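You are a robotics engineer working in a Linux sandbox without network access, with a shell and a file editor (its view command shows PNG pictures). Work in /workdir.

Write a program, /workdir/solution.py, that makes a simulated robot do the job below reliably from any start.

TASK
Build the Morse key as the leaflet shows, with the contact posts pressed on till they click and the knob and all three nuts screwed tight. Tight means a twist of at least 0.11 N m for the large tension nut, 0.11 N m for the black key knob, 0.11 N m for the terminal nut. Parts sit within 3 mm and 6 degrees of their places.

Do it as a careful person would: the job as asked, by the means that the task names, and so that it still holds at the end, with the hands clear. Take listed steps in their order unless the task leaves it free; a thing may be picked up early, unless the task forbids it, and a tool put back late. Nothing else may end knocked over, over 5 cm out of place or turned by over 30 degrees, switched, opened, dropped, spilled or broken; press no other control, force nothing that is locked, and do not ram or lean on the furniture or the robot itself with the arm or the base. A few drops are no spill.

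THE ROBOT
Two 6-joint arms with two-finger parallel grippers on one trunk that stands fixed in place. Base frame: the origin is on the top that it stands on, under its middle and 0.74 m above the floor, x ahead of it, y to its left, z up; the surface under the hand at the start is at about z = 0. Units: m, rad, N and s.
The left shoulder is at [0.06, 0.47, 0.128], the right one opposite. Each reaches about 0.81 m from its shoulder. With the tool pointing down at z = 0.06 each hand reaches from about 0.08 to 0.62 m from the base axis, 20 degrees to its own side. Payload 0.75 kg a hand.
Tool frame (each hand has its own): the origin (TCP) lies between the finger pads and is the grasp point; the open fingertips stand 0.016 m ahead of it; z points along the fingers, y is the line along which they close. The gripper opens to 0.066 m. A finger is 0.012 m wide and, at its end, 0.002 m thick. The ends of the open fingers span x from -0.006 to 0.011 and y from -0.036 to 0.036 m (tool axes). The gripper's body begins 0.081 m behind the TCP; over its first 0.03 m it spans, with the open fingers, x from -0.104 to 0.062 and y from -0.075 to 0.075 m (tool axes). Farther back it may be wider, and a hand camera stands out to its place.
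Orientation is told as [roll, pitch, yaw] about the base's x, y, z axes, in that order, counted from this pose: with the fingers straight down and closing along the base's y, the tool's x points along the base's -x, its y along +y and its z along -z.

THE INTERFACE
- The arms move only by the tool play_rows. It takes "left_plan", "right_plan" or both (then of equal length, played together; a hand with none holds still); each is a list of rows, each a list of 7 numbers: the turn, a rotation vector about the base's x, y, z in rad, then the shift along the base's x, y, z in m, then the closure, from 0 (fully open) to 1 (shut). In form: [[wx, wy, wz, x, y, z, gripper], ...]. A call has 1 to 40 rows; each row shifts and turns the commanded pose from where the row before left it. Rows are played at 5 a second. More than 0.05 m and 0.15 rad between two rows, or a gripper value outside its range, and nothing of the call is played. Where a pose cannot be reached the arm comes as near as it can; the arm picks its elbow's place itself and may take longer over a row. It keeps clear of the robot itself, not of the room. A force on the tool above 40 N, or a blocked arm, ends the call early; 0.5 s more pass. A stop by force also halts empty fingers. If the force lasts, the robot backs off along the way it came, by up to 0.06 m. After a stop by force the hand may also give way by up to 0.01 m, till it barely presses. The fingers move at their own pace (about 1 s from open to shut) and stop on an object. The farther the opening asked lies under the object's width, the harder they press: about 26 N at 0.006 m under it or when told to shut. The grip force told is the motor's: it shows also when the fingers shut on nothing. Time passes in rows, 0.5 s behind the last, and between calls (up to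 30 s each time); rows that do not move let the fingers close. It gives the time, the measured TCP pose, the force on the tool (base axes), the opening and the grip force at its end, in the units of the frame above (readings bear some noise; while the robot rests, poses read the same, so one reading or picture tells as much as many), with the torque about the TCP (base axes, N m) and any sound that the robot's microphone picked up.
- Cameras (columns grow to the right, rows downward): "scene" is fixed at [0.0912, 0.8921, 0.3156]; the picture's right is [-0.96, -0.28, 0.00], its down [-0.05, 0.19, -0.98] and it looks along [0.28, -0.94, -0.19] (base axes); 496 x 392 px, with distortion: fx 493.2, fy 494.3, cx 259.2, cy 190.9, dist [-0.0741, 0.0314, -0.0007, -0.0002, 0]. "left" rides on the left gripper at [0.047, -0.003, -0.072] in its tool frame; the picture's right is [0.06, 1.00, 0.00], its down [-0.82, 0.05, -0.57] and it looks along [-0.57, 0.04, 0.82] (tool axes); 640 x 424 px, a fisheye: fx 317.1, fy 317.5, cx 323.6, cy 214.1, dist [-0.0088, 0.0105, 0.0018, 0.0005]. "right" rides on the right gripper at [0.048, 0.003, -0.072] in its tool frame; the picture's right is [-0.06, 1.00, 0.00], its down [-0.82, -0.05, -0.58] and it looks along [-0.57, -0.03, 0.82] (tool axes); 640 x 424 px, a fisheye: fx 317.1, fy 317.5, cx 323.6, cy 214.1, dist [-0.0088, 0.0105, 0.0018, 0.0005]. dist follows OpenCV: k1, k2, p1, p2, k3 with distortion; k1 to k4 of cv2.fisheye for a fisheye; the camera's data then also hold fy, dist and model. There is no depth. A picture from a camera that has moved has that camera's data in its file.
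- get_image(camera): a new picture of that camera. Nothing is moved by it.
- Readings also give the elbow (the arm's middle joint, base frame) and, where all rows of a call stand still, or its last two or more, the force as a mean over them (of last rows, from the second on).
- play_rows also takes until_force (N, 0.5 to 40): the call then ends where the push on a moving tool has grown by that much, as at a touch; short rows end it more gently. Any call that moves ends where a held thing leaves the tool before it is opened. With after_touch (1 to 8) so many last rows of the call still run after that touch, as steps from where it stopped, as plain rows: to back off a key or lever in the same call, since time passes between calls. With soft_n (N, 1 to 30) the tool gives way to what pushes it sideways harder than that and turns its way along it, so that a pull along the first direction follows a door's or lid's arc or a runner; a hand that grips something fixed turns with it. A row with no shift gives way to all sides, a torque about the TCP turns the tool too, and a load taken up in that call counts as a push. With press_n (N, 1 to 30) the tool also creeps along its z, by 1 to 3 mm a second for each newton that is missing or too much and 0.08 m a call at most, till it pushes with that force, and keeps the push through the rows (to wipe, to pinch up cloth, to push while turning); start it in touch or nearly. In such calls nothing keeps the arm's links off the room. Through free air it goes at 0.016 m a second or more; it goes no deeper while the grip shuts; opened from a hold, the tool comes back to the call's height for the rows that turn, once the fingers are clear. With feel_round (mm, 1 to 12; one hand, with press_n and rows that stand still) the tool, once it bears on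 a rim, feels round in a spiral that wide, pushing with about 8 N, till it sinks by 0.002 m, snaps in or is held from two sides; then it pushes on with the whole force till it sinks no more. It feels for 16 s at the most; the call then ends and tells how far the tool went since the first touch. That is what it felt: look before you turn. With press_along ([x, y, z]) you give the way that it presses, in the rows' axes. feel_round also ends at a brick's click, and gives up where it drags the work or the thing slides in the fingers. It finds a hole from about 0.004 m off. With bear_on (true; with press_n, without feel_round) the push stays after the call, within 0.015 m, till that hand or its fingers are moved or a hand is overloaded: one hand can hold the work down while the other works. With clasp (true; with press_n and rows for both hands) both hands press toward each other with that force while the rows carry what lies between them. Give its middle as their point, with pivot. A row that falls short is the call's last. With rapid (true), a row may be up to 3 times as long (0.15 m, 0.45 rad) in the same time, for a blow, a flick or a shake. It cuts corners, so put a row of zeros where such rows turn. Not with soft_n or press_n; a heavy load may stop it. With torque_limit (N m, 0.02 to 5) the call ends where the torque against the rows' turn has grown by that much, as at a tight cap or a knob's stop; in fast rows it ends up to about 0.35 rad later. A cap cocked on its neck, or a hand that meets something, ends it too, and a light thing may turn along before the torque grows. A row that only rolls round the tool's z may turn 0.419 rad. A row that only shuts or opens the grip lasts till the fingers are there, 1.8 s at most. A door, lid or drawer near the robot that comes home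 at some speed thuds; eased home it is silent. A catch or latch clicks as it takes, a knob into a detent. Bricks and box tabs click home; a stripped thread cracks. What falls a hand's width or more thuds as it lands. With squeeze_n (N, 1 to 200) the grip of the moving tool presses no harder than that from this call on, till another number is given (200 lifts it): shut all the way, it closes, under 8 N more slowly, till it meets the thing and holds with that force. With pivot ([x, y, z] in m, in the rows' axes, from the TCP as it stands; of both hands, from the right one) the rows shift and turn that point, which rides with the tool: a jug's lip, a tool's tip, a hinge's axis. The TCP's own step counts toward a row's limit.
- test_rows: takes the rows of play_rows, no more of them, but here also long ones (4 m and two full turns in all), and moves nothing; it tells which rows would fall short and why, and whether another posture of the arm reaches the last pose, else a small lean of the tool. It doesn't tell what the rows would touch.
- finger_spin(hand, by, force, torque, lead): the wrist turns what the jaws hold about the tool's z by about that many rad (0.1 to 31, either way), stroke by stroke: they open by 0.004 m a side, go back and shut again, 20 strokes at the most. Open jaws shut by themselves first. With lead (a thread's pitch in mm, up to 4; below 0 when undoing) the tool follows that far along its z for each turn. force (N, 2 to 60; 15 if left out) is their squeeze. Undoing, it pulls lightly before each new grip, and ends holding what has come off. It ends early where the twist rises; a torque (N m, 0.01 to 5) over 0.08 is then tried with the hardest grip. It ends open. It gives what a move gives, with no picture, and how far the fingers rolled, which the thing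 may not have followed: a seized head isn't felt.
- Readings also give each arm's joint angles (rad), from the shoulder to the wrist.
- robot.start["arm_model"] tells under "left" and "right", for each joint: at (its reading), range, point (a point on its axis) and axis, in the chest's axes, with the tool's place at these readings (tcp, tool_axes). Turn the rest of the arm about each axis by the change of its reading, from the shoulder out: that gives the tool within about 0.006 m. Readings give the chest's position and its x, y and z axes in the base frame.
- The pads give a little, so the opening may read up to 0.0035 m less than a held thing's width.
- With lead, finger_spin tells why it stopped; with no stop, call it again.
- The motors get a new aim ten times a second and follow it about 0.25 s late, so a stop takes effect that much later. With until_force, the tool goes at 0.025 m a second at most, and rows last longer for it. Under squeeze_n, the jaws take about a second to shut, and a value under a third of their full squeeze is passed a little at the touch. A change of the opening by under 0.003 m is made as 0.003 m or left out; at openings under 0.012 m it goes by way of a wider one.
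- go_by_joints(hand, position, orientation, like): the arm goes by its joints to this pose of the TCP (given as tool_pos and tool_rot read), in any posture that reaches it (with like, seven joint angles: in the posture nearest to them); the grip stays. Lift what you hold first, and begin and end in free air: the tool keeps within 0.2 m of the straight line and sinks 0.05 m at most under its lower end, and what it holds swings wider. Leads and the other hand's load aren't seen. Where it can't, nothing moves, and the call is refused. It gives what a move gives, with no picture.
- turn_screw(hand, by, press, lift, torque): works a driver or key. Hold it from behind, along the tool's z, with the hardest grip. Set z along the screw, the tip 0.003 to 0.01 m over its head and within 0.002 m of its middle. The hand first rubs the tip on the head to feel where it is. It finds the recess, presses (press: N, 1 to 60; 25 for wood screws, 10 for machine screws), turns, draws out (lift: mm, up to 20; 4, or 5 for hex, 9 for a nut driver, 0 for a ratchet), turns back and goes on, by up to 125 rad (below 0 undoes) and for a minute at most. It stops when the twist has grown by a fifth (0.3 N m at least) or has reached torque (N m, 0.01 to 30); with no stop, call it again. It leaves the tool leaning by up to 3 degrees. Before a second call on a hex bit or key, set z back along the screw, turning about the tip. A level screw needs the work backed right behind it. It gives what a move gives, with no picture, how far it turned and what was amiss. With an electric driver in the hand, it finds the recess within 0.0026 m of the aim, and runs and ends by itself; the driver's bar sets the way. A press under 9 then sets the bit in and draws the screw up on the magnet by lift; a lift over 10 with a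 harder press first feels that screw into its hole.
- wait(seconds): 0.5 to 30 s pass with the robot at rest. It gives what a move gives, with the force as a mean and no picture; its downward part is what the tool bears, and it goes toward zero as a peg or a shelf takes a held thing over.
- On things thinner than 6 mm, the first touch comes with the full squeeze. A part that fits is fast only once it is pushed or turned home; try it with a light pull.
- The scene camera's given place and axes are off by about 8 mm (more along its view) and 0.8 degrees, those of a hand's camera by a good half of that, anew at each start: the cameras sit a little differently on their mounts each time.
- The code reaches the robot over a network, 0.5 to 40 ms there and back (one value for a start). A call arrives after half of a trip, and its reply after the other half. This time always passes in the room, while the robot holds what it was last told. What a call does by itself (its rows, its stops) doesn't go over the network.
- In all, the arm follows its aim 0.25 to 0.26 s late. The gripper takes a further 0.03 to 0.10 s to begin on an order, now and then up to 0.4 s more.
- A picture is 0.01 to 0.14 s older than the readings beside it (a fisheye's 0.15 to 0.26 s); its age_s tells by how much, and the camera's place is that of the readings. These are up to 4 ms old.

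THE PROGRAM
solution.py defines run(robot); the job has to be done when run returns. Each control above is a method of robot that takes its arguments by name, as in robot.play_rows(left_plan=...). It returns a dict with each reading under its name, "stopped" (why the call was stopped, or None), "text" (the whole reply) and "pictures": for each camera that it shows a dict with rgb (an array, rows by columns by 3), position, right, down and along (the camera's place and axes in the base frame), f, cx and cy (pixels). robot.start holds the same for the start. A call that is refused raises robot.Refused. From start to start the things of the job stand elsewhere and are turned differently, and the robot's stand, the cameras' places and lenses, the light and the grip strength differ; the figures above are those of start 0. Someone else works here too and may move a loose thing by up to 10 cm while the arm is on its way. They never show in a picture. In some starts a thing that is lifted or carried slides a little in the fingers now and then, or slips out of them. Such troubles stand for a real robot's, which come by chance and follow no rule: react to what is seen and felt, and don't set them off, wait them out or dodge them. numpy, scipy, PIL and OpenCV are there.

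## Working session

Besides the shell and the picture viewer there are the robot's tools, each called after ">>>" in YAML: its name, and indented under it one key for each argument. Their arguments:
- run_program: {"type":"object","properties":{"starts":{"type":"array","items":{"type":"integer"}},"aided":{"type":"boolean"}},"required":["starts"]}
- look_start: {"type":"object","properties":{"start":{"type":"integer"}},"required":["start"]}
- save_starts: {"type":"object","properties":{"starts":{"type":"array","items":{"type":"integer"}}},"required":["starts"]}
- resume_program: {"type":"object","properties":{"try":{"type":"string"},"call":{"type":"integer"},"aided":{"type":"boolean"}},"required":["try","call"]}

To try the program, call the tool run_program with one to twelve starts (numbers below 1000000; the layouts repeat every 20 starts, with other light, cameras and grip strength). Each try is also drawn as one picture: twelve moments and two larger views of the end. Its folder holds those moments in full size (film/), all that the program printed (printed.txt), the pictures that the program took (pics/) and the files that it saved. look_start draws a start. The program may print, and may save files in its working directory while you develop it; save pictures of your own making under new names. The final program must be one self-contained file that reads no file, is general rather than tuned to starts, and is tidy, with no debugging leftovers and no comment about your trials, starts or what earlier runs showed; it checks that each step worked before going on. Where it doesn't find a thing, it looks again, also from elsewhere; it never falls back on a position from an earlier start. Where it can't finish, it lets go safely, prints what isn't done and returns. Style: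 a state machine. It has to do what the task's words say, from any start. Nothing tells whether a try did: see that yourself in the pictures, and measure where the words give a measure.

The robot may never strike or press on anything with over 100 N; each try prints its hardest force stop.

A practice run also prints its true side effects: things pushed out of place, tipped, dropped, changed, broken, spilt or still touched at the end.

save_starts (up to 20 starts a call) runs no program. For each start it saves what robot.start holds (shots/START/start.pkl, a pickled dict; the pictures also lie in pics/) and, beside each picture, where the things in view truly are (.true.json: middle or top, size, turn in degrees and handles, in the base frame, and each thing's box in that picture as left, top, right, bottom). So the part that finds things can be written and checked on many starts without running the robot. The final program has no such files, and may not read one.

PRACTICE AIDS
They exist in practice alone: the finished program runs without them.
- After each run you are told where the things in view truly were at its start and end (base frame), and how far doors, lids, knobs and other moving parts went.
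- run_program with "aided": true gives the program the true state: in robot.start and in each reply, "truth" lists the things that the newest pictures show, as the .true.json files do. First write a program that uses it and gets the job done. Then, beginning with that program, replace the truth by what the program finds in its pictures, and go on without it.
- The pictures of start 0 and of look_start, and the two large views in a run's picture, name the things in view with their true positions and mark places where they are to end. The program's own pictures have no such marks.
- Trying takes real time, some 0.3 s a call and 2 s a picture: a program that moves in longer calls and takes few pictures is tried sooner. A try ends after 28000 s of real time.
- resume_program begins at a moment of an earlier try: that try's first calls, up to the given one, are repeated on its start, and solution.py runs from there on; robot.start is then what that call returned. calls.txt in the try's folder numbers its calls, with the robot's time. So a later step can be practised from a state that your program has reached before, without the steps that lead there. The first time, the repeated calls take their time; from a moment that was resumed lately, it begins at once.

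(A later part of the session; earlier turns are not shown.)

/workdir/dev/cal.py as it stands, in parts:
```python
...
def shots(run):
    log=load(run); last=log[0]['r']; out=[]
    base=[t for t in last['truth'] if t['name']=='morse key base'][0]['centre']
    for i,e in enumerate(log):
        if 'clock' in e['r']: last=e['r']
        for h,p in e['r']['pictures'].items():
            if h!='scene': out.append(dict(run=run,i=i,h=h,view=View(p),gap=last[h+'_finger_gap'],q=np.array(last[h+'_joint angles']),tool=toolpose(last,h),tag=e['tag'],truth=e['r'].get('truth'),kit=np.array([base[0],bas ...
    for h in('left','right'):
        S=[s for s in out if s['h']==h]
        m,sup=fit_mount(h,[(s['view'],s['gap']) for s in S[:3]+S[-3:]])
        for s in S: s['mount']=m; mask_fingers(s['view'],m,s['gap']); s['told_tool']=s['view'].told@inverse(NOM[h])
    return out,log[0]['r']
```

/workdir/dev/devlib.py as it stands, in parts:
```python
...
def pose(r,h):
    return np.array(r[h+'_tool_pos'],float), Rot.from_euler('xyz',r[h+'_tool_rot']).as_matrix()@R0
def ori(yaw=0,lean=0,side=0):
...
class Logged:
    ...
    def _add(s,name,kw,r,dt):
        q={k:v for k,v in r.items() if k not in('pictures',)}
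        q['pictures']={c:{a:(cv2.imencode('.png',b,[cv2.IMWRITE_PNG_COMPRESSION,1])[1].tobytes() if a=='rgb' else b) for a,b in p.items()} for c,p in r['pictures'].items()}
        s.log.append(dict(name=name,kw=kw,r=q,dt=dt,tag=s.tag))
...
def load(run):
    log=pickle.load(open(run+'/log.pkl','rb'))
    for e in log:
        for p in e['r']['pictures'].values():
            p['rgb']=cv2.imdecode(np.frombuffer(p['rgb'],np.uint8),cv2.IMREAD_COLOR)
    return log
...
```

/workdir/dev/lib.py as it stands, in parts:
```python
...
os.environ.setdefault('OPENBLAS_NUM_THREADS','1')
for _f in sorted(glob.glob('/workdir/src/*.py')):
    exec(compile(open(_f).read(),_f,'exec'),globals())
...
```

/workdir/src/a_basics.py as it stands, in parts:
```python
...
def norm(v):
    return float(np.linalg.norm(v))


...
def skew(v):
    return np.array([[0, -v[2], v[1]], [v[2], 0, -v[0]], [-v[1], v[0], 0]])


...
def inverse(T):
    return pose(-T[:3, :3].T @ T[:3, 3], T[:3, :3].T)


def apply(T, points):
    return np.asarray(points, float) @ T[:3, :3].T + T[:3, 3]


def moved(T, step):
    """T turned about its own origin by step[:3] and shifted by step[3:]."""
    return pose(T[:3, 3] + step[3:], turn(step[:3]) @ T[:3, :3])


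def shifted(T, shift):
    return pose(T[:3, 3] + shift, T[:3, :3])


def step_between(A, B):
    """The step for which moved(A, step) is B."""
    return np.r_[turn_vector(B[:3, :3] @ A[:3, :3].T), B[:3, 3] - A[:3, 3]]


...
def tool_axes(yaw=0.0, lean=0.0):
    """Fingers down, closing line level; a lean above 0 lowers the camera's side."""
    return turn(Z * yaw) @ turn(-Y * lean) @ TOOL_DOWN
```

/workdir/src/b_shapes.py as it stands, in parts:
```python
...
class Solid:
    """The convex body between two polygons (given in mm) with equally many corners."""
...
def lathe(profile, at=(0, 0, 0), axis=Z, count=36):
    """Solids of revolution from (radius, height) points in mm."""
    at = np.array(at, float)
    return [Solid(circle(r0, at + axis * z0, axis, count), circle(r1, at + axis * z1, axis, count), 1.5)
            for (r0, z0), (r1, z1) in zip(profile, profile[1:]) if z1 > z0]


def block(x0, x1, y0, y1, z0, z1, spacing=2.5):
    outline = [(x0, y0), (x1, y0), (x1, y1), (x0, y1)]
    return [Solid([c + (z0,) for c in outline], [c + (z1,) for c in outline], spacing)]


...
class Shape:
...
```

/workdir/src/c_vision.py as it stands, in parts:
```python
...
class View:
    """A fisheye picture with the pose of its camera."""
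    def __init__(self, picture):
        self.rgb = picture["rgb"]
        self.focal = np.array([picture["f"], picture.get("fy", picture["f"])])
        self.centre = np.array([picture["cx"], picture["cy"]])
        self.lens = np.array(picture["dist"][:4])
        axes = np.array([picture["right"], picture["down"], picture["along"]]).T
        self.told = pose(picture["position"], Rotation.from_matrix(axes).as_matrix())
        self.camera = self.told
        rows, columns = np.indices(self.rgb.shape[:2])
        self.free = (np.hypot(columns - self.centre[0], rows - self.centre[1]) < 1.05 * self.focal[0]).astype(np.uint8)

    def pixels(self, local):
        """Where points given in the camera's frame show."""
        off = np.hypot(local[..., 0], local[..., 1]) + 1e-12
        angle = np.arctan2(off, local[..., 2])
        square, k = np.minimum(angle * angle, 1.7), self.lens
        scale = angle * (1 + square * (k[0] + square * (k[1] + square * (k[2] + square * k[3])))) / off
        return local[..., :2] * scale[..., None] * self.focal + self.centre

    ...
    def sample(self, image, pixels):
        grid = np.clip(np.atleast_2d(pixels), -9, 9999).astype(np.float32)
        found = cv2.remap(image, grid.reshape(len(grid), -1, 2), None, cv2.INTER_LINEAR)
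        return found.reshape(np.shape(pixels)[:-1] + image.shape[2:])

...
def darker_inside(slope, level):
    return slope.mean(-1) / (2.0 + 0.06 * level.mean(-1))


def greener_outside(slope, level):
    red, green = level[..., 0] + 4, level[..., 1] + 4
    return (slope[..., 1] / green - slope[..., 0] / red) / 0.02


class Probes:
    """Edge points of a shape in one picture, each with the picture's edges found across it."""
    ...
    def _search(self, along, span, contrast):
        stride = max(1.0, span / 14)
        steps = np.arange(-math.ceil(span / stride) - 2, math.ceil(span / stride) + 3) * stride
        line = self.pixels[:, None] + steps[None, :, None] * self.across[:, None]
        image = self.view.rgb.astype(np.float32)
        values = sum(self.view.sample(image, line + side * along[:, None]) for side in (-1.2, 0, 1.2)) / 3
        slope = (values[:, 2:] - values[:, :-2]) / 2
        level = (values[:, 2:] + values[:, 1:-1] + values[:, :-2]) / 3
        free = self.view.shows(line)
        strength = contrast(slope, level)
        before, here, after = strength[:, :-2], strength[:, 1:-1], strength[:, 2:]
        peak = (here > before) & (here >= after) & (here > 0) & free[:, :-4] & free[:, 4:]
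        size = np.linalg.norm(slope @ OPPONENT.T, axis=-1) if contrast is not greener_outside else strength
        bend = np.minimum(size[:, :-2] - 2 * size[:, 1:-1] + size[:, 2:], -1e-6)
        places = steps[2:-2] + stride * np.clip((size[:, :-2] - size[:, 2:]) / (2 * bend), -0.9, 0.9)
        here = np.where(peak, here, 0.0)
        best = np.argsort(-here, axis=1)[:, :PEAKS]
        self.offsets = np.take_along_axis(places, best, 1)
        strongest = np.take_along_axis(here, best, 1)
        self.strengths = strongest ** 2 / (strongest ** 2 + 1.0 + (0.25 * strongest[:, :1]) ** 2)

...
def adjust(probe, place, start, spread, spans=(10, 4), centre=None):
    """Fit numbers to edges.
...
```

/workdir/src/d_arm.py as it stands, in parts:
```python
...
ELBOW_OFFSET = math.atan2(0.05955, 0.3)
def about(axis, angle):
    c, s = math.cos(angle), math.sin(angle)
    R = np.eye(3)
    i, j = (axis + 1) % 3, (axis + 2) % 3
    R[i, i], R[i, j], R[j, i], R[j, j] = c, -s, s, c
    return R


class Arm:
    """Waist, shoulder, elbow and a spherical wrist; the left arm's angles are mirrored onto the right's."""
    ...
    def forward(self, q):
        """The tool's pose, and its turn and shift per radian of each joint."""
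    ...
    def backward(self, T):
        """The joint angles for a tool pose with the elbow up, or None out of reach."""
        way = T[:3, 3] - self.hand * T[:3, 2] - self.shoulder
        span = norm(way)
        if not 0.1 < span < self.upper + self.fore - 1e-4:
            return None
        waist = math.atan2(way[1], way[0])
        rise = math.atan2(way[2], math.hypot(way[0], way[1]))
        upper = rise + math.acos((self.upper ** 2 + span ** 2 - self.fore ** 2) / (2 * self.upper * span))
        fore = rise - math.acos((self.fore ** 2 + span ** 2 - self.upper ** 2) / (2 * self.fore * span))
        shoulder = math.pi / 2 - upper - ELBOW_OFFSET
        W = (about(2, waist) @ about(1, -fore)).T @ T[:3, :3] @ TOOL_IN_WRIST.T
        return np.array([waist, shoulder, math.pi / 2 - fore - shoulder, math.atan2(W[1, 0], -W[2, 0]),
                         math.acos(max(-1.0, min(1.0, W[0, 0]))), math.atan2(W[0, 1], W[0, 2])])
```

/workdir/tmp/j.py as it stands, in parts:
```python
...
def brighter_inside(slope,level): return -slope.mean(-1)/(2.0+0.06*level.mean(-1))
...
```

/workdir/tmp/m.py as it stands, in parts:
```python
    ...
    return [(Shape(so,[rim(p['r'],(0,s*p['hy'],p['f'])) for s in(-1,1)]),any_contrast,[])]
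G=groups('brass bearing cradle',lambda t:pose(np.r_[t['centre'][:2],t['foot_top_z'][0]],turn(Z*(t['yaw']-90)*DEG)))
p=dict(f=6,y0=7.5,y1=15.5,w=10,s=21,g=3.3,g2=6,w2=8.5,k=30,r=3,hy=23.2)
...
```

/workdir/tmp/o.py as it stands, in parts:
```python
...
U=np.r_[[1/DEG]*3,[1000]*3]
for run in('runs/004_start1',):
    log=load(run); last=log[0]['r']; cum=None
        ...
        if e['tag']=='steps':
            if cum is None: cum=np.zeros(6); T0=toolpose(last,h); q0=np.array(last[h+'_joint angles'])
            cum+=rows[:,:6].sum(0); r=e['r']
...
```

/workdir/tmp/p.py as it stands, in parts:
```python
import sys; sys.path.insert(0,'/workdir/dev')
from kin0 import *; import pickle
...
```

```bash
cd /workdir; cat >> src/c_vision.py <<'EOF'
EOF
python - <<'EOF'
s=open('/workdir/src/c_vision.py').read()
s=s.replace('''def greener_outside(''','''def brighter_inside(slope, level):
    return -darker_inside(slope, level)


def greener_outside(''')
s=s.replace('''        self.rgb = picture["rgb"]
''','''        self.rgb = picture["rgb"]
        self.image = self.rgb.astype(np.float32)
''').replace('''        image = self.view.rgb.astype(np.float32)
        values = sum(self.view.sample(image, line''','''        values = sum(self.view.sample(self.view.image, line''')
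open('/workdir/src/c_vision.py','w').write(s)
EOF
cat > src/e_kit.py <<'EOF'
# --------------------------------------------------------------------------
# The kit. Its frame lies on the table under the base's middle, x toward the terminals.
# --------------------------------------------------------------------------

BOARD_HALF = np.array([0.140, 0.300])
BOARD_TOP = 0.010
BASE_HALF = np.array([0.078, 0.052])
BASE_TOP = 0.0284
FRONT_PIN, REAR_PIN, ROD = (-42.3, 0), (50.5, 0), (-14.1, 0)
CRADLE_PINS = (14.1, -23.2), (14.1, 23.2)
LINE, EARTH = (58.5, -38.2), (58.5, 38.2)
LEVER_STUD, LEVER_HOLE, LEVER_AXLE = -62.3, -6.6, 21.5


def pin(at, low, top):
    return lathe([(2.4, low), (2.4, top - 2), (1.1, top)], at + (0,), count=18)


def rectangle(x, y, z):
    return [(-x, -y, z), (x, -y, z), (x, y, z), (-x, y, z)]


def cradle_shape():
    solids = block(-10, 10, -30, 30, 0, 7)
    for y0, y1 in ((-15.1, -7.1), (7.1, 15.1)):
        solids += block(-10, 10, y0, y1, 7, 22.2)
        for (x0, x1), (a, b) in (((-10, -3.3), (-8.15, -5.5)), ((3.3, 10), (5.5, 8.15))):
            solids += block(x0, x1, y0, y1, 22.2, 30.75)
            solids.append(Solid([(x0, y0, 30.75), (x1, y0, 30.75), (x1, y1, 30.75), (x0, y1, 30.75)],
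                                [(a, y0, 33), (b, y0, 33), (b, y1, 33), (a, y1, 33)]))
    return Shape(solids, [rim(2.9, (0, y, 7)) for y in (-23.25, 23.25)])


def lever_shape():
    solids = block(-70, 70, -5.9, 5.9, 0, 9.8, 3) + pin((LEVER_STUD, 0), 9.8, 24)
    return Shape(solids + lathe([(2.4, -17), (2.4, 17)], (LEVER_AXLE, 0, 5), Y, 18), [rim(3.5, (LEVER_HOLE, 0, 9.8))])


def turned_shape(profile, lower_hole, upper_hole):
    holes = [rim(r, (0, 0, z), way) for r, z, way in ((lower_hole, 0, -Z), (upper_hole, profile[-1][1], Z)) if r]
    return Shape(lathe(profile), holes)


BOARD = Shape(block(-139.2, 139.2, -299.2, 299.2, 0, 10, 6))
BASE = Shape([Solid(rectangle(78, 52, 10), rectangle(78, 52, 25.85), 3),
              Solid(rectangle(78, 52, 25.85), rectangle(75.3, 49.3, 28.5), 3)])
FITTINGS = Shape(pin(FRONT_PIN, 33.9, 36) + pin(REAR_PIN, 33.9, 36) + pin(ROD, 61, 75.3)
                 + [s for at in CRADLE_PINS for s in pin(at, 36.9, 39)]
                 + [s for at in (LINE, EARTH)
                    for s in pin(at, 37.9, 50.8) + lathe([(7.95, 28.5), (7.95, 29.25)], at + (0,))])


class Kind:
    """A kind of part; its frame lies in its underside, z up as it is fitted."""

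    def __init__(self, name, shape, grip_band, grip_width):
        self.name, self.shape = name, shape
        self.grip_band, self.grip_width = np.array(grip_band) * MM, grip_width * MM
        self.height = shape.corners[:, 2].max()
        self.radius = np.hypot(*shape.corners[:, :2].T).max()


POST = Kind("contact post", turned_shape([(7, 0), (7, 17), (3, 20)], 3.2, 0), (0, 17), 14)
SPRING = Kind("coil spring", turned_shape([(5.9, 0), (5.9, 20)], 4.3, 4.3), (0, 20), 12)
CRADLE = Kind("brass bearing cradle", cradle_shape(), (7, 30), 30)
RED = Kind("red collar", turned_shape([(7.5, 0), (7.5, 9.8)], 2.9, 2.9), (0, 9.8), 15)
GREEN = Kind("green collar", RED.shape, (0, 9.8), 15)
NUT = Kind("terminal nut", turned_shape([(5.7, 0), (5.7, 4.1), (8.2, 4.1), (8.2, 13)], 3.2, 2.58), (4.1, 13), 16.4)
LEVER = Kind("brass key lever", lever_shape(), (0, 9.8), 12)
PLATE = Kind("brown finger plate", turned_shape([(20, 0), (20, 4.3)], 2.85, 2.85), (0, 4.3), 40)
BUSH = Kind("white bush", turned_shape([(8, 0), (8, 7.8)], 2.85, 2.85), (0, 7.8), 16)
KNOB = Kind("black key knob", turned_shape([(7.1, 0), (7.1, 11), (13.5, 13.8), (13.5, 22.5), (9.7, 26.3), (1, 28.3)], 3, 0),
            (13.8, 22.5), 27)
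TENSION_NUT = Kind("large tension nut", turned_shape([(5.7, 0), (5.7, 4.1), (10.7, 4.1), (10.7, 13)], 3.2, 2.58),
                   (4.1, 13), 21.4)
EOF
cat > src/f_hand.py <<'EOF'
# --------------------------------------------------------------------------
# Where the hands truly are: a filter over the arms' errors, fed by pictures of the kit
# --------------------------------------------------------------------------

OFFSETS, SHIFT, BENDS, LOCAL = slice(0, 6), slice(6, 9), slice(9, 11), slice(11, 17)
LOCAL_SPREAD = np.r_[[0.3 * DEG] * 3, [1.0 * MM] * 3]
ARM_SPREAD = np.r_[np.array([1.0, 1.2, 1.5, 2.0, 2.5, 2.5]) * DEG, [1.5 * MM] * 3, [0.002, 0.004], LOCAL_SPREAD]
LOCAL_RANGE = 0.6


class Calibration:
    """The robot's place in the kit's frame, and each arm's joint offsets, bending and local error."""

    def __init__(self):
        self.numbers = np.zeros(3 + 2 * len(ARM_SPREAD))
        self.cover = np.diag(np.square(np.r_[20 * MM, 20 * MM, 3 * DEG, ARM_SPREAD, ARM_SPREAD]))
        self.own = {"left": 3 + np.arange(17), "right": 20 + np.arange(17)}
        self.seen_at = {"left": np.zeros(6), "right": np.zeros(6)}

    def robot(self):
        return pose((self.numbers[0], self.numbers[1], 0), about(2, self.numbers[2]))

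    def nearness(self, hand, q):
        return math.exp(-norm(q - self.seen_at[hand.side]) / LOCAL_RANGE)

    def true_angles(self, hand, q):
        own = self.numbers[self.own[hand.side]]
        return q + own[OFFSETS] + np.r_[0, own[BENDS] * hand.arm.loads(q), 0, 0, 0]

    def tool(self, hand, q):
        own = self.numbers[self.own[hand.side]]
        T = self.robot() @ shifted(hand.arm.forward(self.true_angles(hand, q))[0], own[SHIFT])
        return moved(T, own[LOCAL] * self.nearness(hand, q))

    def angles(self, hand, T):
        """The joint readings at which the tool truly has this pose, or None."""
        own = self.numbers[self.own[hand.side]]
        q, share = None, 0.0
        for _ in range(2):
            true = hand.arm.backward(shifted(inverse(self.robot()) @ moved(T, -share * own[LOCAL]), -own[SHIFT]))
            if true is None:
                return None
            q = 2 * true - self.true_angles(hand, true)
            share = self.nearness(hand, q)
        return q

    def expect(self, hand):
        """Carry the local error over to the hand's posture; return the tool's sensitivity to all numbers."""
        own = self.own[hand.side]
        keep = np.ones(len(self.numbers))
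        keep[own[LOCAL]] = share = self.nearness(hand, hand.q)
        self.numbers *= keep
        self.cover *= np.outer(keep, keep)
        self.cover[own[LOCAL], own[LOCAL]] += (1.02 - share ** 2) * LOCAL_SPREAD ** 2
        self.seen_at[hand.side] = hand.q
        R = about(2, self.numbers[2])
        T, J = hand.arm.forward(self.true_angles(hand, hand.q))
        J = np.vstack([R @ J[:3], R @ J[3:]])
        H = np.zeros((6, len(self.numbers)))
        H[3:5, :2], H[:, 2] = np.eye(2), np.r_[Z, np.cross(Z, R @ T[:3, 3])]
        H[:, own] = np.c_[J, np.vstack([np.zeros((3, 3)), R]), J[:, 1:3] * hand.arm.loads(hand.q), np.eye(6)]
        return H

    def learn(self, H, step, cover):
        """Take in that the tool lay by step from where it was expected, known to within cover."""
        expected = H @ self.cover @ H.T
        gain = self.cover @ H.T @ np.linalg.inv(expected)
        self.numbers += gain @ step
        self.cover -= gain @ (expected - cover) @ gain.T
        self.cover = (self.cover + self.cover.T) / 2


# --------------------------------------------------------------------------
# A hand: moving it in spite of its joints' friction, and its camera
# --------------------------------------------------------------------------

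OPEN = 0.066
ROW_TURN, ROW_SHIFT, MOST_ROWS = 0.145, 0.045, 40
JOINT_CHOICES = [np.flatnonzero([n >> j & 1 for j in range(6)]) for n in range(64)]


class Hand:
    def __init__(self, robot, side, calibration):
        self.robot, self.side, self.calibration = robot, side, calibration
        self.arm = Arm(robot.start, side)
        self.slack = np.zeros(6)
        self.closure = 0.0
        self.read(robot.start)
        self.mount = inverse(self.told) @ View(robot.start["pictures"][side]).told

    def read(self, reply):
        self.reply = reply
        get = lambda name: reply[f"{self.side}_{name}"]
        self.told = pose(get("tool_pos"), Rotation.from_euler("xyz", get("tool_rot")).as_matrix() @ TOOL_DOWN)
        self.gap, self.force = get("finger_gap"), np.array(get("ft_force"))
        coarse = self.arm.angles(get("joint angles"))
        T, J = self.arm.forward(coarse)
        weighted = J.T * np.array([1, 1, 1, 60, 60, 60])
        self.q = coarse + np.linalg.solve(weighted @ J + 0.3 * np.eye(6), weighted @ step_between(T, self.told))

    @property
    def tool(self):
        return self.calibration.tool(self, self.q)

    def angles(self, T):
        return self.calibration.angles(self, T)

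    def play(self, aims, closures=None, **options):
        """Play the rows between successive aims of the joints."""
        poses = [self.arm.forward(aim)[0] for aim in aims]
        closures = [self.closure] * len(aims) if closures is None else closures
        rows = []
        for a, b, closure in zip(poses, poses[1:], closures):
            step = step_between(a, b)
            count = math.ceil(max(norm(step[:3]) / ROW_TURN, norm(step[3:]) / ROW_SHIFT, 1e-9))
            rows += [[float(x) for x in step / count] + [float(closure)]] * count
        for first in range(0, len(rows), MOST_ROWS):
            self.read(self.robot.play_rows(**{f"{self.side}_plan": rows[first:first + MOST_ROWS]}, **options))
            if self.reply["stopped"]:
                break

    def drive(self, path, rest=1, take_up=1.0, **options):
        """Follow a path of joint readings, leading each joint by its friction."""
        began = last = self.q
        slack = self.slack
        aims = [last + self.arm.sag(last) + slack]
        for q in path:
            lead = np.sign(q - last) * self.arm.play(q)
            slack = np.where(np.abs(q - last) > 2e-4, slack + take_up * (lead - slack), slack)
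            aims.append(q + self.arm.sag(q) + slack)
            last = q
        self.play(aims + [aims[-1]] * rest, **options)
        play = self.arm.play(self.q)
        slack = np.clip(slack + last - self.q, -play, play)
        final = last - ([began] + list(path))[-2]
        dragged = (np.abs(final) > 2e-4) & ((self.q - began) * np.sign(final) > 1e-3)
        self.slack = np.where(dragged, np.sign(final) * play, slack)

    def correction(self, goal, point, tolerance):
        """The small joint step toward a pose that least suffers from friction, and the error it is to mend."""
        T = self.tool
        arm = T[:3, :3] @ point
        error = np.r_[step_between(T, goal)[:3], apply(goal, point) - apply(T, point)] / tolerance
        R = self.calibration.robot()[:3, :3]
        J = self.arm.forward(self.calibration.true_angles(self, self.q))[1]
        J = np.vstack([R @ J[:3], R @ J[3:] - skew(arm) @ R @ J[:3]]) / tolerance[:, None]
        play, best = self.arm.play(self.q), (np.inf, None)
        for joints in JOINT_CHOICES:
            step = np.zeros(6)
            step[joints] = np.linalg.solve(J[:, joints].T @ J[:, joints] + 50 * np.eye(len(joints)), J[:, joints].T @ error)
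            doubt = (0.5e-3 + 0.15 * np.abs(np.sign(step) * play - self.slack)) * (step != 0)
            cost = np.square(J @ step - error).sum() + np.square(J * doubt).sum()
            if cost < best[0] and (len(joints) or np.abs(error).max() < 1):
                best = (cost, step)
        return best[1], error

    def settle(self, goal, point=(0, 0, 0.012), across=0.35 * MM, height=0.7 * MM, tilt=0.7 * DEG, tries=7):
        """Bring a point that rides with the tool onto its place in the goal pose."""
        tolerance = np.array([tilt, tilt, tilt, across, across, height])
        for _ in range(tries):
            step, error = self.correction(goal, np.array(point), tolerance)
            if np.abs(error).max() < 1:
                return True
            self.drive([self.q + step], take_up=0.85)
        return False

    def line(self, goal, pace=0.02):
        """Joint readings along the straight way to a pose."""
        start = self.tool
        step = step_between(start, goal)
        count = math.ceil(max(norm(step[3:]) / pace, norm(step[:3]) / (3 * pace), 1e-9))
        return [self.angles(moved(start, step * (k + 1) / count)) for k in range(count)]

    def grip(self, gap, **options):
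        self.closure = float(np.clip(1 - gap / OPEN, 0, 1))
        self.play([self.q, self.q], **options)

    def finger_poses(self):
        """The fingers' shapes with their poses in the camera's frame."""
        return [(FINGERS[side], inverse(self.mount) @ pose(Y * side * self.gap / 2)) for side in (-1, 1)]

    def picture(self):
        view = View(self.robot.get_image(camera=self.side)["pictures"][self.side])
        view.camera = self.tool @ self.mount
        view.gap = self.gap
        return view

    def mask_fingers(self, view):
        for shape, local in self.finger_poses():
            for solid in shape.solids:
                outline = cv2.convexHull(np.round(view.pixels(apply(local, solid.edges[:, 0]))).astype(np.int32))
                cv2.fillConvexPoly(view.free, outline, 0)
        view.free = cv2.erode(view.free, np.ones((5, 5), np.uint8))

    def fit_mount(self, views, spans=(45, 20, 8, 3)):
        """Find the camera's true place on the hand from the fingers' outlines."""
        cases = [(view, FINGERS[side], pose(Y * side * view.gap / 2)) for view in views for side in (-1, 1)]
        points = FINGERS[1].edges[:, 0]
        blade = (np.arange(len(points)) < len(FINGERS[1].solids[0].edges)) & (points[:, 2] > -0.045)
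        chosen = blade & ((points[:, 0] < 0) | (points[:, 2] > -0.026))
        place = lambda x: [inverse(moved(self.mount, x)) @ finger for _, _, finger in cases]
        probe = lambda poses, span: [Probes(view, shape, local, span, darker_inside, chosen=chosen)
                                     for (view, shape, _), local in zip(cases, poses)]
        step, _, support = adjust(probe, place, np.zeros(6), np.r_[[0.5 * DEG] * 3, [5 * MM] * 3], spans)
        self.mount = moved(self.mount, step)
        return np.concatenate(support).mean()
EOF
cat >> src/d_arm.py <<'EOF'

    def loads(self, q):
        """The weight's torque on shoulder and elbow."""
        elbow = 3.65 * math.sin(q[1] + q[2])
        return np.array([elbow + 6.5 * math.sin(q[1] + ELBOW_OFFSET), elbow])

    def sag(self, q):
        """How far each joint's aim has to lie from where the joint is to rest."""
        return -np.array([0, 3.3e-3 * self.loads(q)[0], 5e-3, 0, 1.5e-3, 0])

    def play(self, q):
        """How far each joint's aim runs ahead before friction lets the joint follow."""
        return np.array([4, 10 + 1.3 * self.loads(q)[0], 9, 3.5, 7, 5]) * 1e-3
EOF
cat > src/g_scene.py <<'EOF'
# --------------------------------------------------------------------------
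# Finding the camera's pose from the kit
# --------------------------------------------------------------------------


def register(hand, view, screens=()):
    """Measure the hand's pose from the board and base in its picture; screens are shapes that may hide them."""
    calibration = hand.calibration
    H = calibration.expect(hand)
    expected, tool = H @ calibration.cover @ H.T, hand.tool
    doubt = math.sqrt(np.trace(expected[3:, 3:])) / max(0.08, view.camera[2, 3]) + math.sqrt(np.trace(expected[:3, :3]))
    spans = [span for span in (70, 30, 12) if span < 5 * doubt * view.focal[0]] + [6, 3]

    def probe(poses, span):
        local = poses[0]
        hiding = [(shape, local @ T) for shape, T in screens]
        return [Probes(view, BOARD, local, span, greener_outside, hiding + [(BASE, local)]),
                Probes(view, BASE, local, span, darker_inside, hiding + [(FITTINGS, local)]),
                Probes(view, FITTINGS, local, span, brighter_inside, hiding, np.full(len(FITTINGS.edges), span < 15))]

    place = lambda x: [inverse(moved(tool, x) @ hand.mount)] * 3
    step, cover, support = adjust(probe, place, np.zeros(6), expected, spans)
    support = np.concatenate(support)
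    sound = len(support) > 20 and support.mean() > 0.4
    if sound:
        calibration.learn(H, step, cover)
    view.camera = hand.tool @ hand.mount
    view.step, view.support, view.cover = step, support, cover
    return sound
EOF
cat > dev/exp.py <<'EOF'
"""Shared scaffolding for skill experiments (aided)."""
from lib import *
from devlib import Logged
import pickle,time
U=np.r_[[1/DEG]*3,[1000]*3]
def brief(r):
    keep=[l for l in r['text'].split('\n') if not any(k in l.split(':')[0] for k in('clock','left_','right_','chest','joints allow'))]
    return ' | '.join(keep)
class Rig:
    def __init__(s,robot,state=None):
        s.robot=robot; s.cal=Calibration(); s.H={h:Hand(robot,h,s.cal) for h in('left','right')}; s.truth={}; s.n=0
        s.note(robot.start)
        s.kit=np.array([*s.find('morse key base',False)['centre'][:2],0]); s.cal.numbers[:2]=-s.kit[:2]
    def note(s,r):
        names={t['name'] for t in r.get('truth',[])}
        for n in names: s.truth[n]=[t for t in r['truth'] if t['name']==n]
    def find(s,name,rel=True,k=0):
        t=dict(s.truth[name][k])
        if rel: t['centre']=np.array(t['centre'])-s.kit
        return t
    def tell(s,name):
        s.note(s.robot.log[-1]['r']); return ' '.join('%s z%s yaw%d tilt%d'%((np.array(t['centre'])-s.kit)*1e3,t['foot_top_z'],t['yaw'],t['tilt']) for t in s.truth[name])
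    def travel(s,h,T,z=.13):
        if h.tool[2,3]<z-.01: h.drive(h.line(shifted(h.tool,Z*(z-h.tool[2,3])),.03),rest=0)
        G=shifted(T,Z*max(0,z-T[2,3])); q=h.angles(G); n=int(np.abs(q-h.q).sum()/.2)+1
        path=[h.q+(q-h.q)*(k+1)/n for k in range(n)]
        if T[2,3]<z: path+=[h.angles(shifted(T,(G[:3,3]-T[:3,3])*a)) for a in(.66,.33,.1,0)]
        h.drive(path,rest=2)
    def look(s,h,screens=(),save=None,items=()):
        v=h.picture(); s.note(s.robot.log[-1]['r']); h.mask_fingers(v); ok=register(h,v,screens)
        print('   look',ok,len(v.support),v.support.mean().round(2),v.step*U)
        return v
    def calibrate(s,h):
        sg=1 if h.side=='left' else -1; V=[]
        for p,yaw,gap in(((0,sg*.14,.2),0,.066),((0,sg*.1,.15),-sg*1.5,.03),((.04,sg*.03,.13),-sg*.5,.015),((-.03,sg*.06,.12),-sg*2.2,.066)):
            h.closure=1-gap/OPEN; s.travel(h,pose(p,tool_axes(yaw,.15))); v=h.picture(); v.q=h.q; V.append(v)
            if len(V)==1: h.fit_mount(V)
        print(h.side,'mount',h.fit_mount(V,(12,6,3)))
        q,g=h.q,h.gap
        for v in V:
            h.q,h.gap=v.q,v.gap; v.camera=h.tool@h.mount; h.mask_fingers(v); print('  ',register(h,v),len(v.support),v.support.mean().round(2),v.step*U)
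        h.q,h.gap=q,g
    def park(s,h):
        sg=1 if h.side=='left' else -1; s.travel(h,pose(np.array([.27,sg*.42,.2])-s.kit,tool_axes()),.2)
    def save(s,fn='state.pkl'):
        pickle.dump((s.cal,s.kit,s.truth,{k:(h.mount,h.slack,h.closure) for k,h in s.H.items()}),open(fn,'wb'))
def wrap(body):
    def run(robot):
        robot=Logged(robot); t=time.time()
        try: body(robot)
        finally: robot.save(); print('real %.0f s'%(time.time()-t))
    return run
EOF
cat > solution.py <<'EOF'
import sys; sys.path.insert(0,'/workdir/dev')
from exp import *
def body(robot):
    r=Rig(robot); L,R=r.H['left'],r.H['right']; r.park(L); r.calibrate(R)
    rng=np.random.default_rng(0); h=R
    for p in((0,0,.1),(.058,-.038,.085),(-.07,-.15,.08)):
        T=pose(p,tool_axes(0.6)); r.travel(h,T); r.look(h)
        for k in range(5):
            G=shifted(T,rng.normal(0,[1.5,1.5,3])*MM*(k>0)); n=len(robot.log); es=[]
            for i in range(7):
                es.append(step_between(G,h.tool)[3:]*1e3)
                if h.settle(G,tries=1): break
            print(p,' '.join(str(e.round(1)) for e in es),(step_between(G,h.tool)*U)[:3].round(1))
            h.drive([h.q]); r.look(h)
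run=wrap(body)
EOF
cat > dev/mock.py <<'EOF'
"""A crude stand-in robot for catching typos before a real run."""
import sys; sys.path.insert(0,'/workdir/dev'); sys.path.insert(0,'/workdir')
from lib import *
from devlib import load
import runpy,os
class Mock:
    class Refused(Exception): pass
    def __init__(s,run):
        s.start=load(run)[0]['r']; s.r=dict(s.start); s.A={h:Arm(s.start,h) for h in('left','right')}; s.n=0
        s.T={h:s.A[h].forward(s.A[h].angles(s.start[h+'_joint angles']))[0] for h in s.A}
    def reply(s):
        s.n+=1
        for h,T in s.T.items():
            q=s.A[h].backward(T); assert q is not None,'out of reach'
            s.r[h+'_tool_pos']=list(T[:3,3]); s.r[h+'_tool_rot']=list(Rotation.from_matrix(T[:3,:3]@TOOL_DOWN).as_euler('xyz')); s.r[h+'_joint angles']=list(np.insert(q*s.A[h].signs,2,0))
        s.r['stopped']=None; s.r['clock']=s.n; s.r['text']=''; return dict(s.r,pictures={})
    def play_rows(s,**kw):
        for h in s.T:
            rows=kw.get(h+'_plan') or []; assert len(rows)<=40
            for row in rows:
                assert norm(row[3:6])<=.05 and (norm(row[:3])<=.15 or norm(row[:2])<.05) and 0<=row[6]<=1,row
                s.T[h]=moved(s.T[h],np.array(row[:6])); s.r[h+'_finger_gap']=.066*(1-row[6])
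        return s.reply()
    def get_image(s,camera): return dict(pictures={camera:s.start['pictures'][camera]},truth=s.start.get('truth',[]))
    def __getattr__(s,n): return lambda **kw:s.reply()
if __name__=='__main__':
    os.makedirs('/tmp/mock',exist_ok=True); os.chdir('/tmp/mock'); m=Mock('/workdir/'+(sys.argv[1] if len(sys.argv)>1 else 'runs/004_start1'))
    runpy.run_path('/workdir/solution.py')['run'](m); print('mock ok',m.n)
EOF
python dev/mock.py 2>&1 | tail -5
```

```text
   look False 555 0.11 [-0.04  0.6  -0.4  -4.64  2.76 -1.26]
(-0.07, -0.15, 0.08) [ 1.1 -1.4  3.7] [-0.7 -1.7 -9. ] [1.  2.2 3.8] [0.5 0.2 0.2] [0.3 0.2 0.2] [0.3 0.3 0.2] [0.3 0.2 0.2] [-0.9  1.4 -0.5]
   look False 498 0.1 [ 0.33 -0.04 -1.1   2.01 -1.3  -1.58]
real 1 s
mock ok 124
```

>>> run_program:
  starts: [1,4]
  aided: true

```text
start 1: the program ran to its end; ended at 135 s after 146 calls; force stops 0; side effects: none; picture: runs/009_start1/film.png
truly, at the start (base frame, m): brass bearing cradle middle [0.438, 0.136, 0.027], turned 74.0 degrees; coil spring middle [0.297, -0.236, 0.02], turned 11.0 degrees; brass key lever middle [0.388, -0.361, 0.022], turned -32.0 degrees; white bush middle [0.165, -0.109, 0.007], turned 104.0 degrees; brown finger plate middle [0.38, -0.31, 0.02], turned -90.0 degrees; green collar middle [0.398, 0.213, 0.015], turned -169.0 degrees; red collar middle [0.199, -0.28, 0.015], turned -31.0 degrees; contact post middle [0.433, -0.002, 0.017], turned -95.0 degrees; contact post middle [0.472, 0.018, 0.007], turned -135.0 degrees; large tension nut middle [0.292, -0.185, 0.017], turned 28.0 degrees; black key knob middle [0.29, -0.31, 0.024], turned -90.0 degrees; terminal nut middle [0.193, -0.031, 0.017], turned -147.0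 degrees; terminal nut middle [0.217, 0.188, 0.017], turned 117.0 degrees; morse key base middle [0.32, -0.07, 0.043], turned -90.0 degrees; beige job board middle [0.32, -0.07, 0.012], turned -90.0 degrees; morse key leaflet middle [0.589, -0.074, 0.133], turned -90.0 degrees
truly, at the end (base frame, m): brass bearing cradle middle [0.438, 0.136, 0.027], turned 74.0 degrees; coil spring middle [0.297, -0.236, 0.02], turned 11.0 degrees; brass key lever middle [0.388, -0.361, 0.022], turned -32.0 degrees; white bush middle [0.165, -0.109, 0.007], turned 104.0 degrees; brown finger plate middle [0.38, -0.31, 0.02], turned -90.0 degrees; green collar middle [0.398, 0.213, 0.015], turned -169.0 degrees; red collar middle [0.199, -0.28, 0.015], turned -31.0 degrees; contact post middle [0.433, -0.002, 0.017], turned -95.0 degrees; contact post middle [0.472, 0.018, 0.007], turned -135.0 degrees; large tension nut middle [0.292, -0.185, 0.017], turned 28.0 degrees; black key knob middle [0.29, -0.31, 0.024], turned -90.0 degrees; terminal nut middle [0.193, -0.031, 0.017], turned -147.0 degrees; terminal nut middle [0.217, 0.188, 0.017], turned 117.0 degrees; morse key base middle [0.32, -0.07, 0.043], turned -90.0 degrees; beige job board middle [0.32, -0.07, 0.012], turned -90.0 degrees; duster middle [0.302, 0.401, 0.018], its own corners [[0.232, 0.376, 0.001], [0.18, 0.428, 0.007], [0.45, 0.406, 0.001], [0.328, 0.286, 0.001]], 28% lying open
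6 0.5 0.6] [-0.4  1.2  0.7] [0.9 0.2 0.3] [-2.4  2.4  0.1]
   look True 642 0.72 [ 0.02  0.    0.01  0.12  0.26 -0.1 ]
(0, 0, 0.1) [2.6 0.1 4.1] [0.1 1.2 1.1] [ 0.7 -1.5 -3. ] [0.3 0.5 0.3] [-0.4 -0.4 -0.5] [ 0.4 -0.3  0.1]
   look True 632 0.71 [-0.06 -0.08 -0.01 -0.17 -0.07 -0.29]
   look True 554 0.69 [ 0.16  0.07 -0.03  0.84 -0.27  0.64]
(0.058, -0.038, 0.085) [ 0.6  0.9 -1. ] [-0.3 -1.4 -2.8] [-1.   0.7  0.6] [0.5 0.6 0.5] [ 0.5 -1.4 -1.9] [-1.1  0.8 -0. ] [ 1.3 -0.7  0. ] [-0.   1.2  0.3]
   look True 568 0.69 [-0.02  0.02  0.02 -0.07  0.13 -0.04]
(0.058, -0.038, 0.085) [-1.2 -0.3  0.5] [ 0.8 -0.2  1. ] [1.  0.5 1.1] [-0.2  0.8  0. ] [ 0.1 -0.8 -0.9] [ 0.2 -0.6 -0.6] [ 0.4 -0.1 -0.2] [-0.1  1.4 -0.5]
   look True 556 0.69 [ 0.02  0.    0.01  0.03  0.   -0.12]
(0.058, -0.038, 0.085) [-0.9  3.2 -1.5] [ 1.4 -0.2 -1.2] [-0.5  0.5  0.5] [ 1.  -0.2  0.7] [-0.2  0.9  0.4] [ 1.2 -0.9 -0.7] [-0.4  1.1 -0.4] [-1.2  1.2  0.2]
   look True 553 0.68 [0.01 0.06 0.02 0.1  0.02 0.05]
(0.058, -0.038, 0.085) [ 1.4 -1.   2.7] [0.1 0.4 1.1] [ 0.3  0.4 -1.1] [ 1.2 -0.4 -0.9] [0.2 1.4 0.8] [ 1.9 -0.1 -0.5] [-0.   1.6 -0.9] [-1.7  2.1 -0.2]
   look True 547 0.7 [-0.01  0.01  0.02 -0.05 -0.16  0.07]
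(0.058, -0.038, 0.085) [ 3.6  0.4 -3.2] [-0.9  0.2 -2.8] [0.2 1.7 1.2] [0.9 0.7 1.3] [ 1.   0.5 -0.2] [ 0.1  0.5 -0.5] [-0.3 -0.3 -1.1] [-0.5 -0.3  0. ]
   look True 556 0.69 [ 0.03 -0.08  0.07  0.09  0.4  -0.08]
   look True 516 0.48 [-0.19 -0.35 -0.14  0.26  0.24 -0.98]
(-0.07, -0.15, 0.08) [-0.7  0.2 -2.3] [-0.3  0.3 -1.1] [-0.3  0.2 -0.8] [-0.2  0.3  0.4] [ 0.1 -0.6  0.2]
   look True 528 0.51 [-0.08  0.04  0.   -0.19  0.12 -0.38]
(-0.07, -0.15, 0.08) [-1.3 -0.  -1. ] [-0.6  0.4  0.5] [-0.6  0.3  0.5] [-0.5 -0.7  0.4] [-0.3 -0.5  0.5] [0.1 0.3 0.7] [-0.8 -2.   0.8] [ 0.8 -1.3  0.1]
   look True 518 0.5 [ 0.01 -0.06 -0.04  0.14  0.18  0.06]
(-0.07, -0.15, 0.08) [ 2.1  1.9 -0.4] [ 0.3  0.1 -0.3] [-0.3 -0.5 -0.5] [-0.4 -0.6 -0.5] [-1.3  0.1 -0. ] [-0.9 -1.  -0.1] [ 0.4 -1.1 -0.1] [ 0.5 -1.1  0.1]
   look True 527 0.49 [ 0.05 -0.01 -0.02 -0.03  0.01 -0.23]
(-0.07, -0.15, 0.08) [-2.4  1.9 -2.2] [-0.8 -0.7 -0.9] [-0.8 -1.9  0.2] [ 0.2 -0.1  1. ] [ 1.2 -0.7  1.6] [1.1 0.3 1. ] [-2.6 -0.9 -1.1] [ 0.1  0.6 -0.1]
   look True 505 0.51 [ 0.1  -0.04  0.04  0.09  0.17  0.08]
(-0.07, -0.15, 0.08) [ 0.8 -3.9  3.6] [2.6 1.  0.2] [-0.2  0.5  0.4] [-0.2  0.6  0.4] [0.1 0.5 0.5] [0.3 0.4 0.5] [0.3 0.4 0.5] [-1.3  0.3 -0.1]
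   look True 505 0.51 [ 0.04 -0.01 -0.04 -0.2   0.06 -0.98]
real 168 s

start 4: the program ran to its end; ended at 140 s after 149 calls; force stops 0; side effects: none; picture: runs/009_start4/film.png
truly, at the start (base frame, m): brass bearing cradle middle [0.455, 0.136, 0.027], turned -73.0 degrees; coil spring middle [0.297, 0.201, 0.02], turned -179.0 degrees; brass key lever middle [0.468, -0.303, 0.025], turned 163.0 degrees; white bush middle [0.334, 0.175, 0.014], turned -54.0 degrees; brown finger plate middle [0.43, -0.31, 0.02], turned -90.0 degrees; green collar middle [0.373, 0.203, 0.015], turned -178.0 degrees; red collar middle [0.302, -0.275, 0.015], turned 127.0 degrees; contact post middle [0.483, -0.032, 0.017], turned 148.0 degrees; contact post middle [0.485, -0.201, 0.017], turned 66.0 degrees; large tension nut middle [0.24, 0.049, 0.017], turned -166.0 degrees; black key knob middle [0.363, -0.211, 0.024], turned -165.0 degrees; terminal nut middle [0.249, -0.099, 0.017], turned 55.0 degrees; terminal nut middle [0.198, -0.032, 0.007], turned 124.0 degrees; morse key base middle [0.37, -0.07, 0.043], turned -90.0 degrees; beige job board middle [0.37, -0.07, 0.012], turned -90.0 degrees; morse key leaflet middle [0.642, -0.087, 0.133], turned -90.0 degrees
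truly, at the end (base frame, m): brass bearing cradle middle [0.455, 0.136, 0.027], turned -73.0 degrees; coil spring middle [0.297, 0.201, 0.02], turned -179.0 degrees; brass key lever middle [0.468, -0.303, 0.025], turned 163.0 degrees; white bush middle [0.334, 0.175, 0.014], turned -54.0 degrees; brown finger plate middle [0.43, -0.31, 0.02], turned -90.0 degrees; green collar middle [0.373, 0.203, 0.015], turned -178.0 degrees; red collar middle [0.302, -0.275, 0.015], turned 127.0 degrees; contact post middle [0.483, -0.032, 0.017], turned 148.0 degrees; contact post middle [0.485, -0.201, 0.017], turned 66.0 degrees; large tension nut middle [0.24, 0.049, 0.017], turned -166.0 degrees; black key knob middle [0.363, -0.211, 0.024], turned -165.0 degrees; terminal nut middle [0.249, -0.099, 0.017], turned 55.0 degrees; terminal nut middle [0.198, -0.032, 0.007], turned 124.0 degrees; morse key base middle [0.37, -0.07, 0.043], turned -90.0 degrees; beige job board middle [0.37, -0.07, 0.012], turned -90.0 degrees; duster middle [0.352, 0.401, 0.018], its own corners [[0.282, 0.376, 0.001], [0.23, 0.428, 0.007], [0.5, 0.406, 0.001], [0.378, 0.286, 0.001]], 28% lying open
1]
   look True 619 0.71 [-0.02  0.04 -0.06  0.1  -0.07 -0.17]
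(0, 0, 0.1) [ 2.2 -0.2  3. ] [-0.3  0.8  2.2] [1.5 0.7 0.6] [-0.1  0.9  0.5] [ 0.6 -0.6  0. ] [ 2.   2.5 -0.5] [-2.  -2.1 -3.9] [ 0.1  0.2 -0.4]
   look True 614 0.71 [ 0.06 -0.05  0.01  0.01  0.24 -0.05]
   look True 503 0.67 [ 0.14 -0.04  0.14  0.28 -0.51 -0.26]
(0.058, -0.038, 0.085) [ 2.5 -1.8  1.4] [ 1.8 -1.2  0.3] [-1.  -0.5 -2.7] [-0.7  0.3  0.4] [-0.1 -0.3  0.2] [-0.3 -0.1 -0.1]
   look True 515 0.68 [ 0.02  0.03 -0.01 -0.04  0.11 -0.19]
(0.058, -0.038, 0.085) [-0.6 -1.5  0.4] [0.1 1.6 0.5] [ 0.7  0.6 -0.1] [-1.1 -1.4  0. ] [ 1.4  0.3 -0.3] [-0.7  0.3 -0.5] [ 0.1 -0.4 -0.3] [-1.   0.4 -0.3]
   look True 505 0.68 [-0.03  0.07 -0.05  0.08 -0.04 -0.07]
(0.058, -0.038, 0.085) [-1.5  2.5 -1.8] [-0.4  1.  -1.8] [-0.4 -0.4 -1.1] [0.2 0.5 0.7] [0.2 0.5 1. ] [0.6 0.8 1. ] [-0.   0.2  0.4] [-1.9  0.2  0. ]
   look True 510 0.67 [-0.02  0.03  0.05  0.02 -0.15  0.17]
(0.058, -0.038, 0.085) [ 0.9 -0.9  3.9] [-0.5  0.3  1.6] [ 0.3 -0.5  0.5] [ 0.5  1.9 -0.7] [ 0.6  0.1 -0.3] [-0.4  1.  -0.3] [ 0.4  0.5 -0.2] [-2.3  0.8 -0.1]
   look True 501 0.66 [-0.01 -0.01 -0.02  0.06  0.09  0.01]
(0.058, -0.038, 0.085) [ 4.   0.8 -3.1] [ 0.2  0.2 -2.1] [ 0.3  0.5 -1.2] [0.8 0.7 0. ] [0.9 1.  0.2] [0.3 0.7 1.2] [0.5 1.  1.1] [-2.6  1.9  0.1]
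   look True 545 0.69 [-0.01  0.   -0.05  0.06 -0.03  0.21]
   look True 619 0.46 [-0.19 -0.16 -0.15 -0.91  1.68 -0.93]
(-0.07, -0.15, 0.08) [-1.6  3.6 -4.1] [ 0.9 -0.1 -2.7] [ 0.8 -0.3 -0.4] [-1.5 -0.3  0.2] [-1.3 -0.6  0.2] [-0.5  0.1  0.4] [ 0.4 -0.8  0.9] [ 1.5 -0.4  0.4]
   look True 625 0.47 [ 0.11 -0.05 -0.05 -0.04  0.61 -0.7 ]
(-0.07, -0.15, 0.08) [-1.3 -0.5 -1.1] [ 0.3 -0.7  0.2] [-0.6 -0.5 -0.4] [-0.7 -0.6 -0.4] [0.4 0.7 0. ] [-1.6 -1.2 -0.4] [-1.1 -1.   1.2] [-0.  -0.1 -0.1]
   look True 609 0.46 [-0.13 -0.02 -0.03 -0.15 -0.21  0.09]
(-0.07, -0.15, 0.08) [ 2.   0.9 -0.4] [ 1.   0.8 -0.5] [-0.2 -0.6 -1. ] [ 0.2 -0.   0.2] [-0.7  1.2  0.4] [0.3 0.5 0.3] [ 1.  -0.5  0.4] [-1.1  0.4  0.3]
   look True 625 0.45 [ 0.09 -0.02  0.01 -0.02  0.26 -0.18]
(-0.07, -0.15, 0.08) [-3.2  2.5 -2. ] [ 1.3 -0.3 -0.9] [1.  0.2 0.6] [1.  0.2 0.8] [ 0.5 -0.3 -0.5] [ 0.4 -0.3 -0.4] [-0.   0.5 -0.1] [-0.8  1.5 -0.3]
   look True 585 0.49 [ 0.05  0.04 -0.05 -0.    0.25 -0.17]
(-0.07, -0.15, 0.08) [ 1.4 -2.6  3.5] [0.6 0.5 0.2] [1.4 1.3 0.6] [0.5 0.5 0.5] [-0.3 -0.6 -0.1] [ 1.2  1.3 -0.4] [ 0.3  0.3 -0.2] [-1.7  1.2 -0. ]
   look True 603 0.48 [ 0.04 -0.07  0.01  0.02  0.13 -0.22]
real 170 s
```

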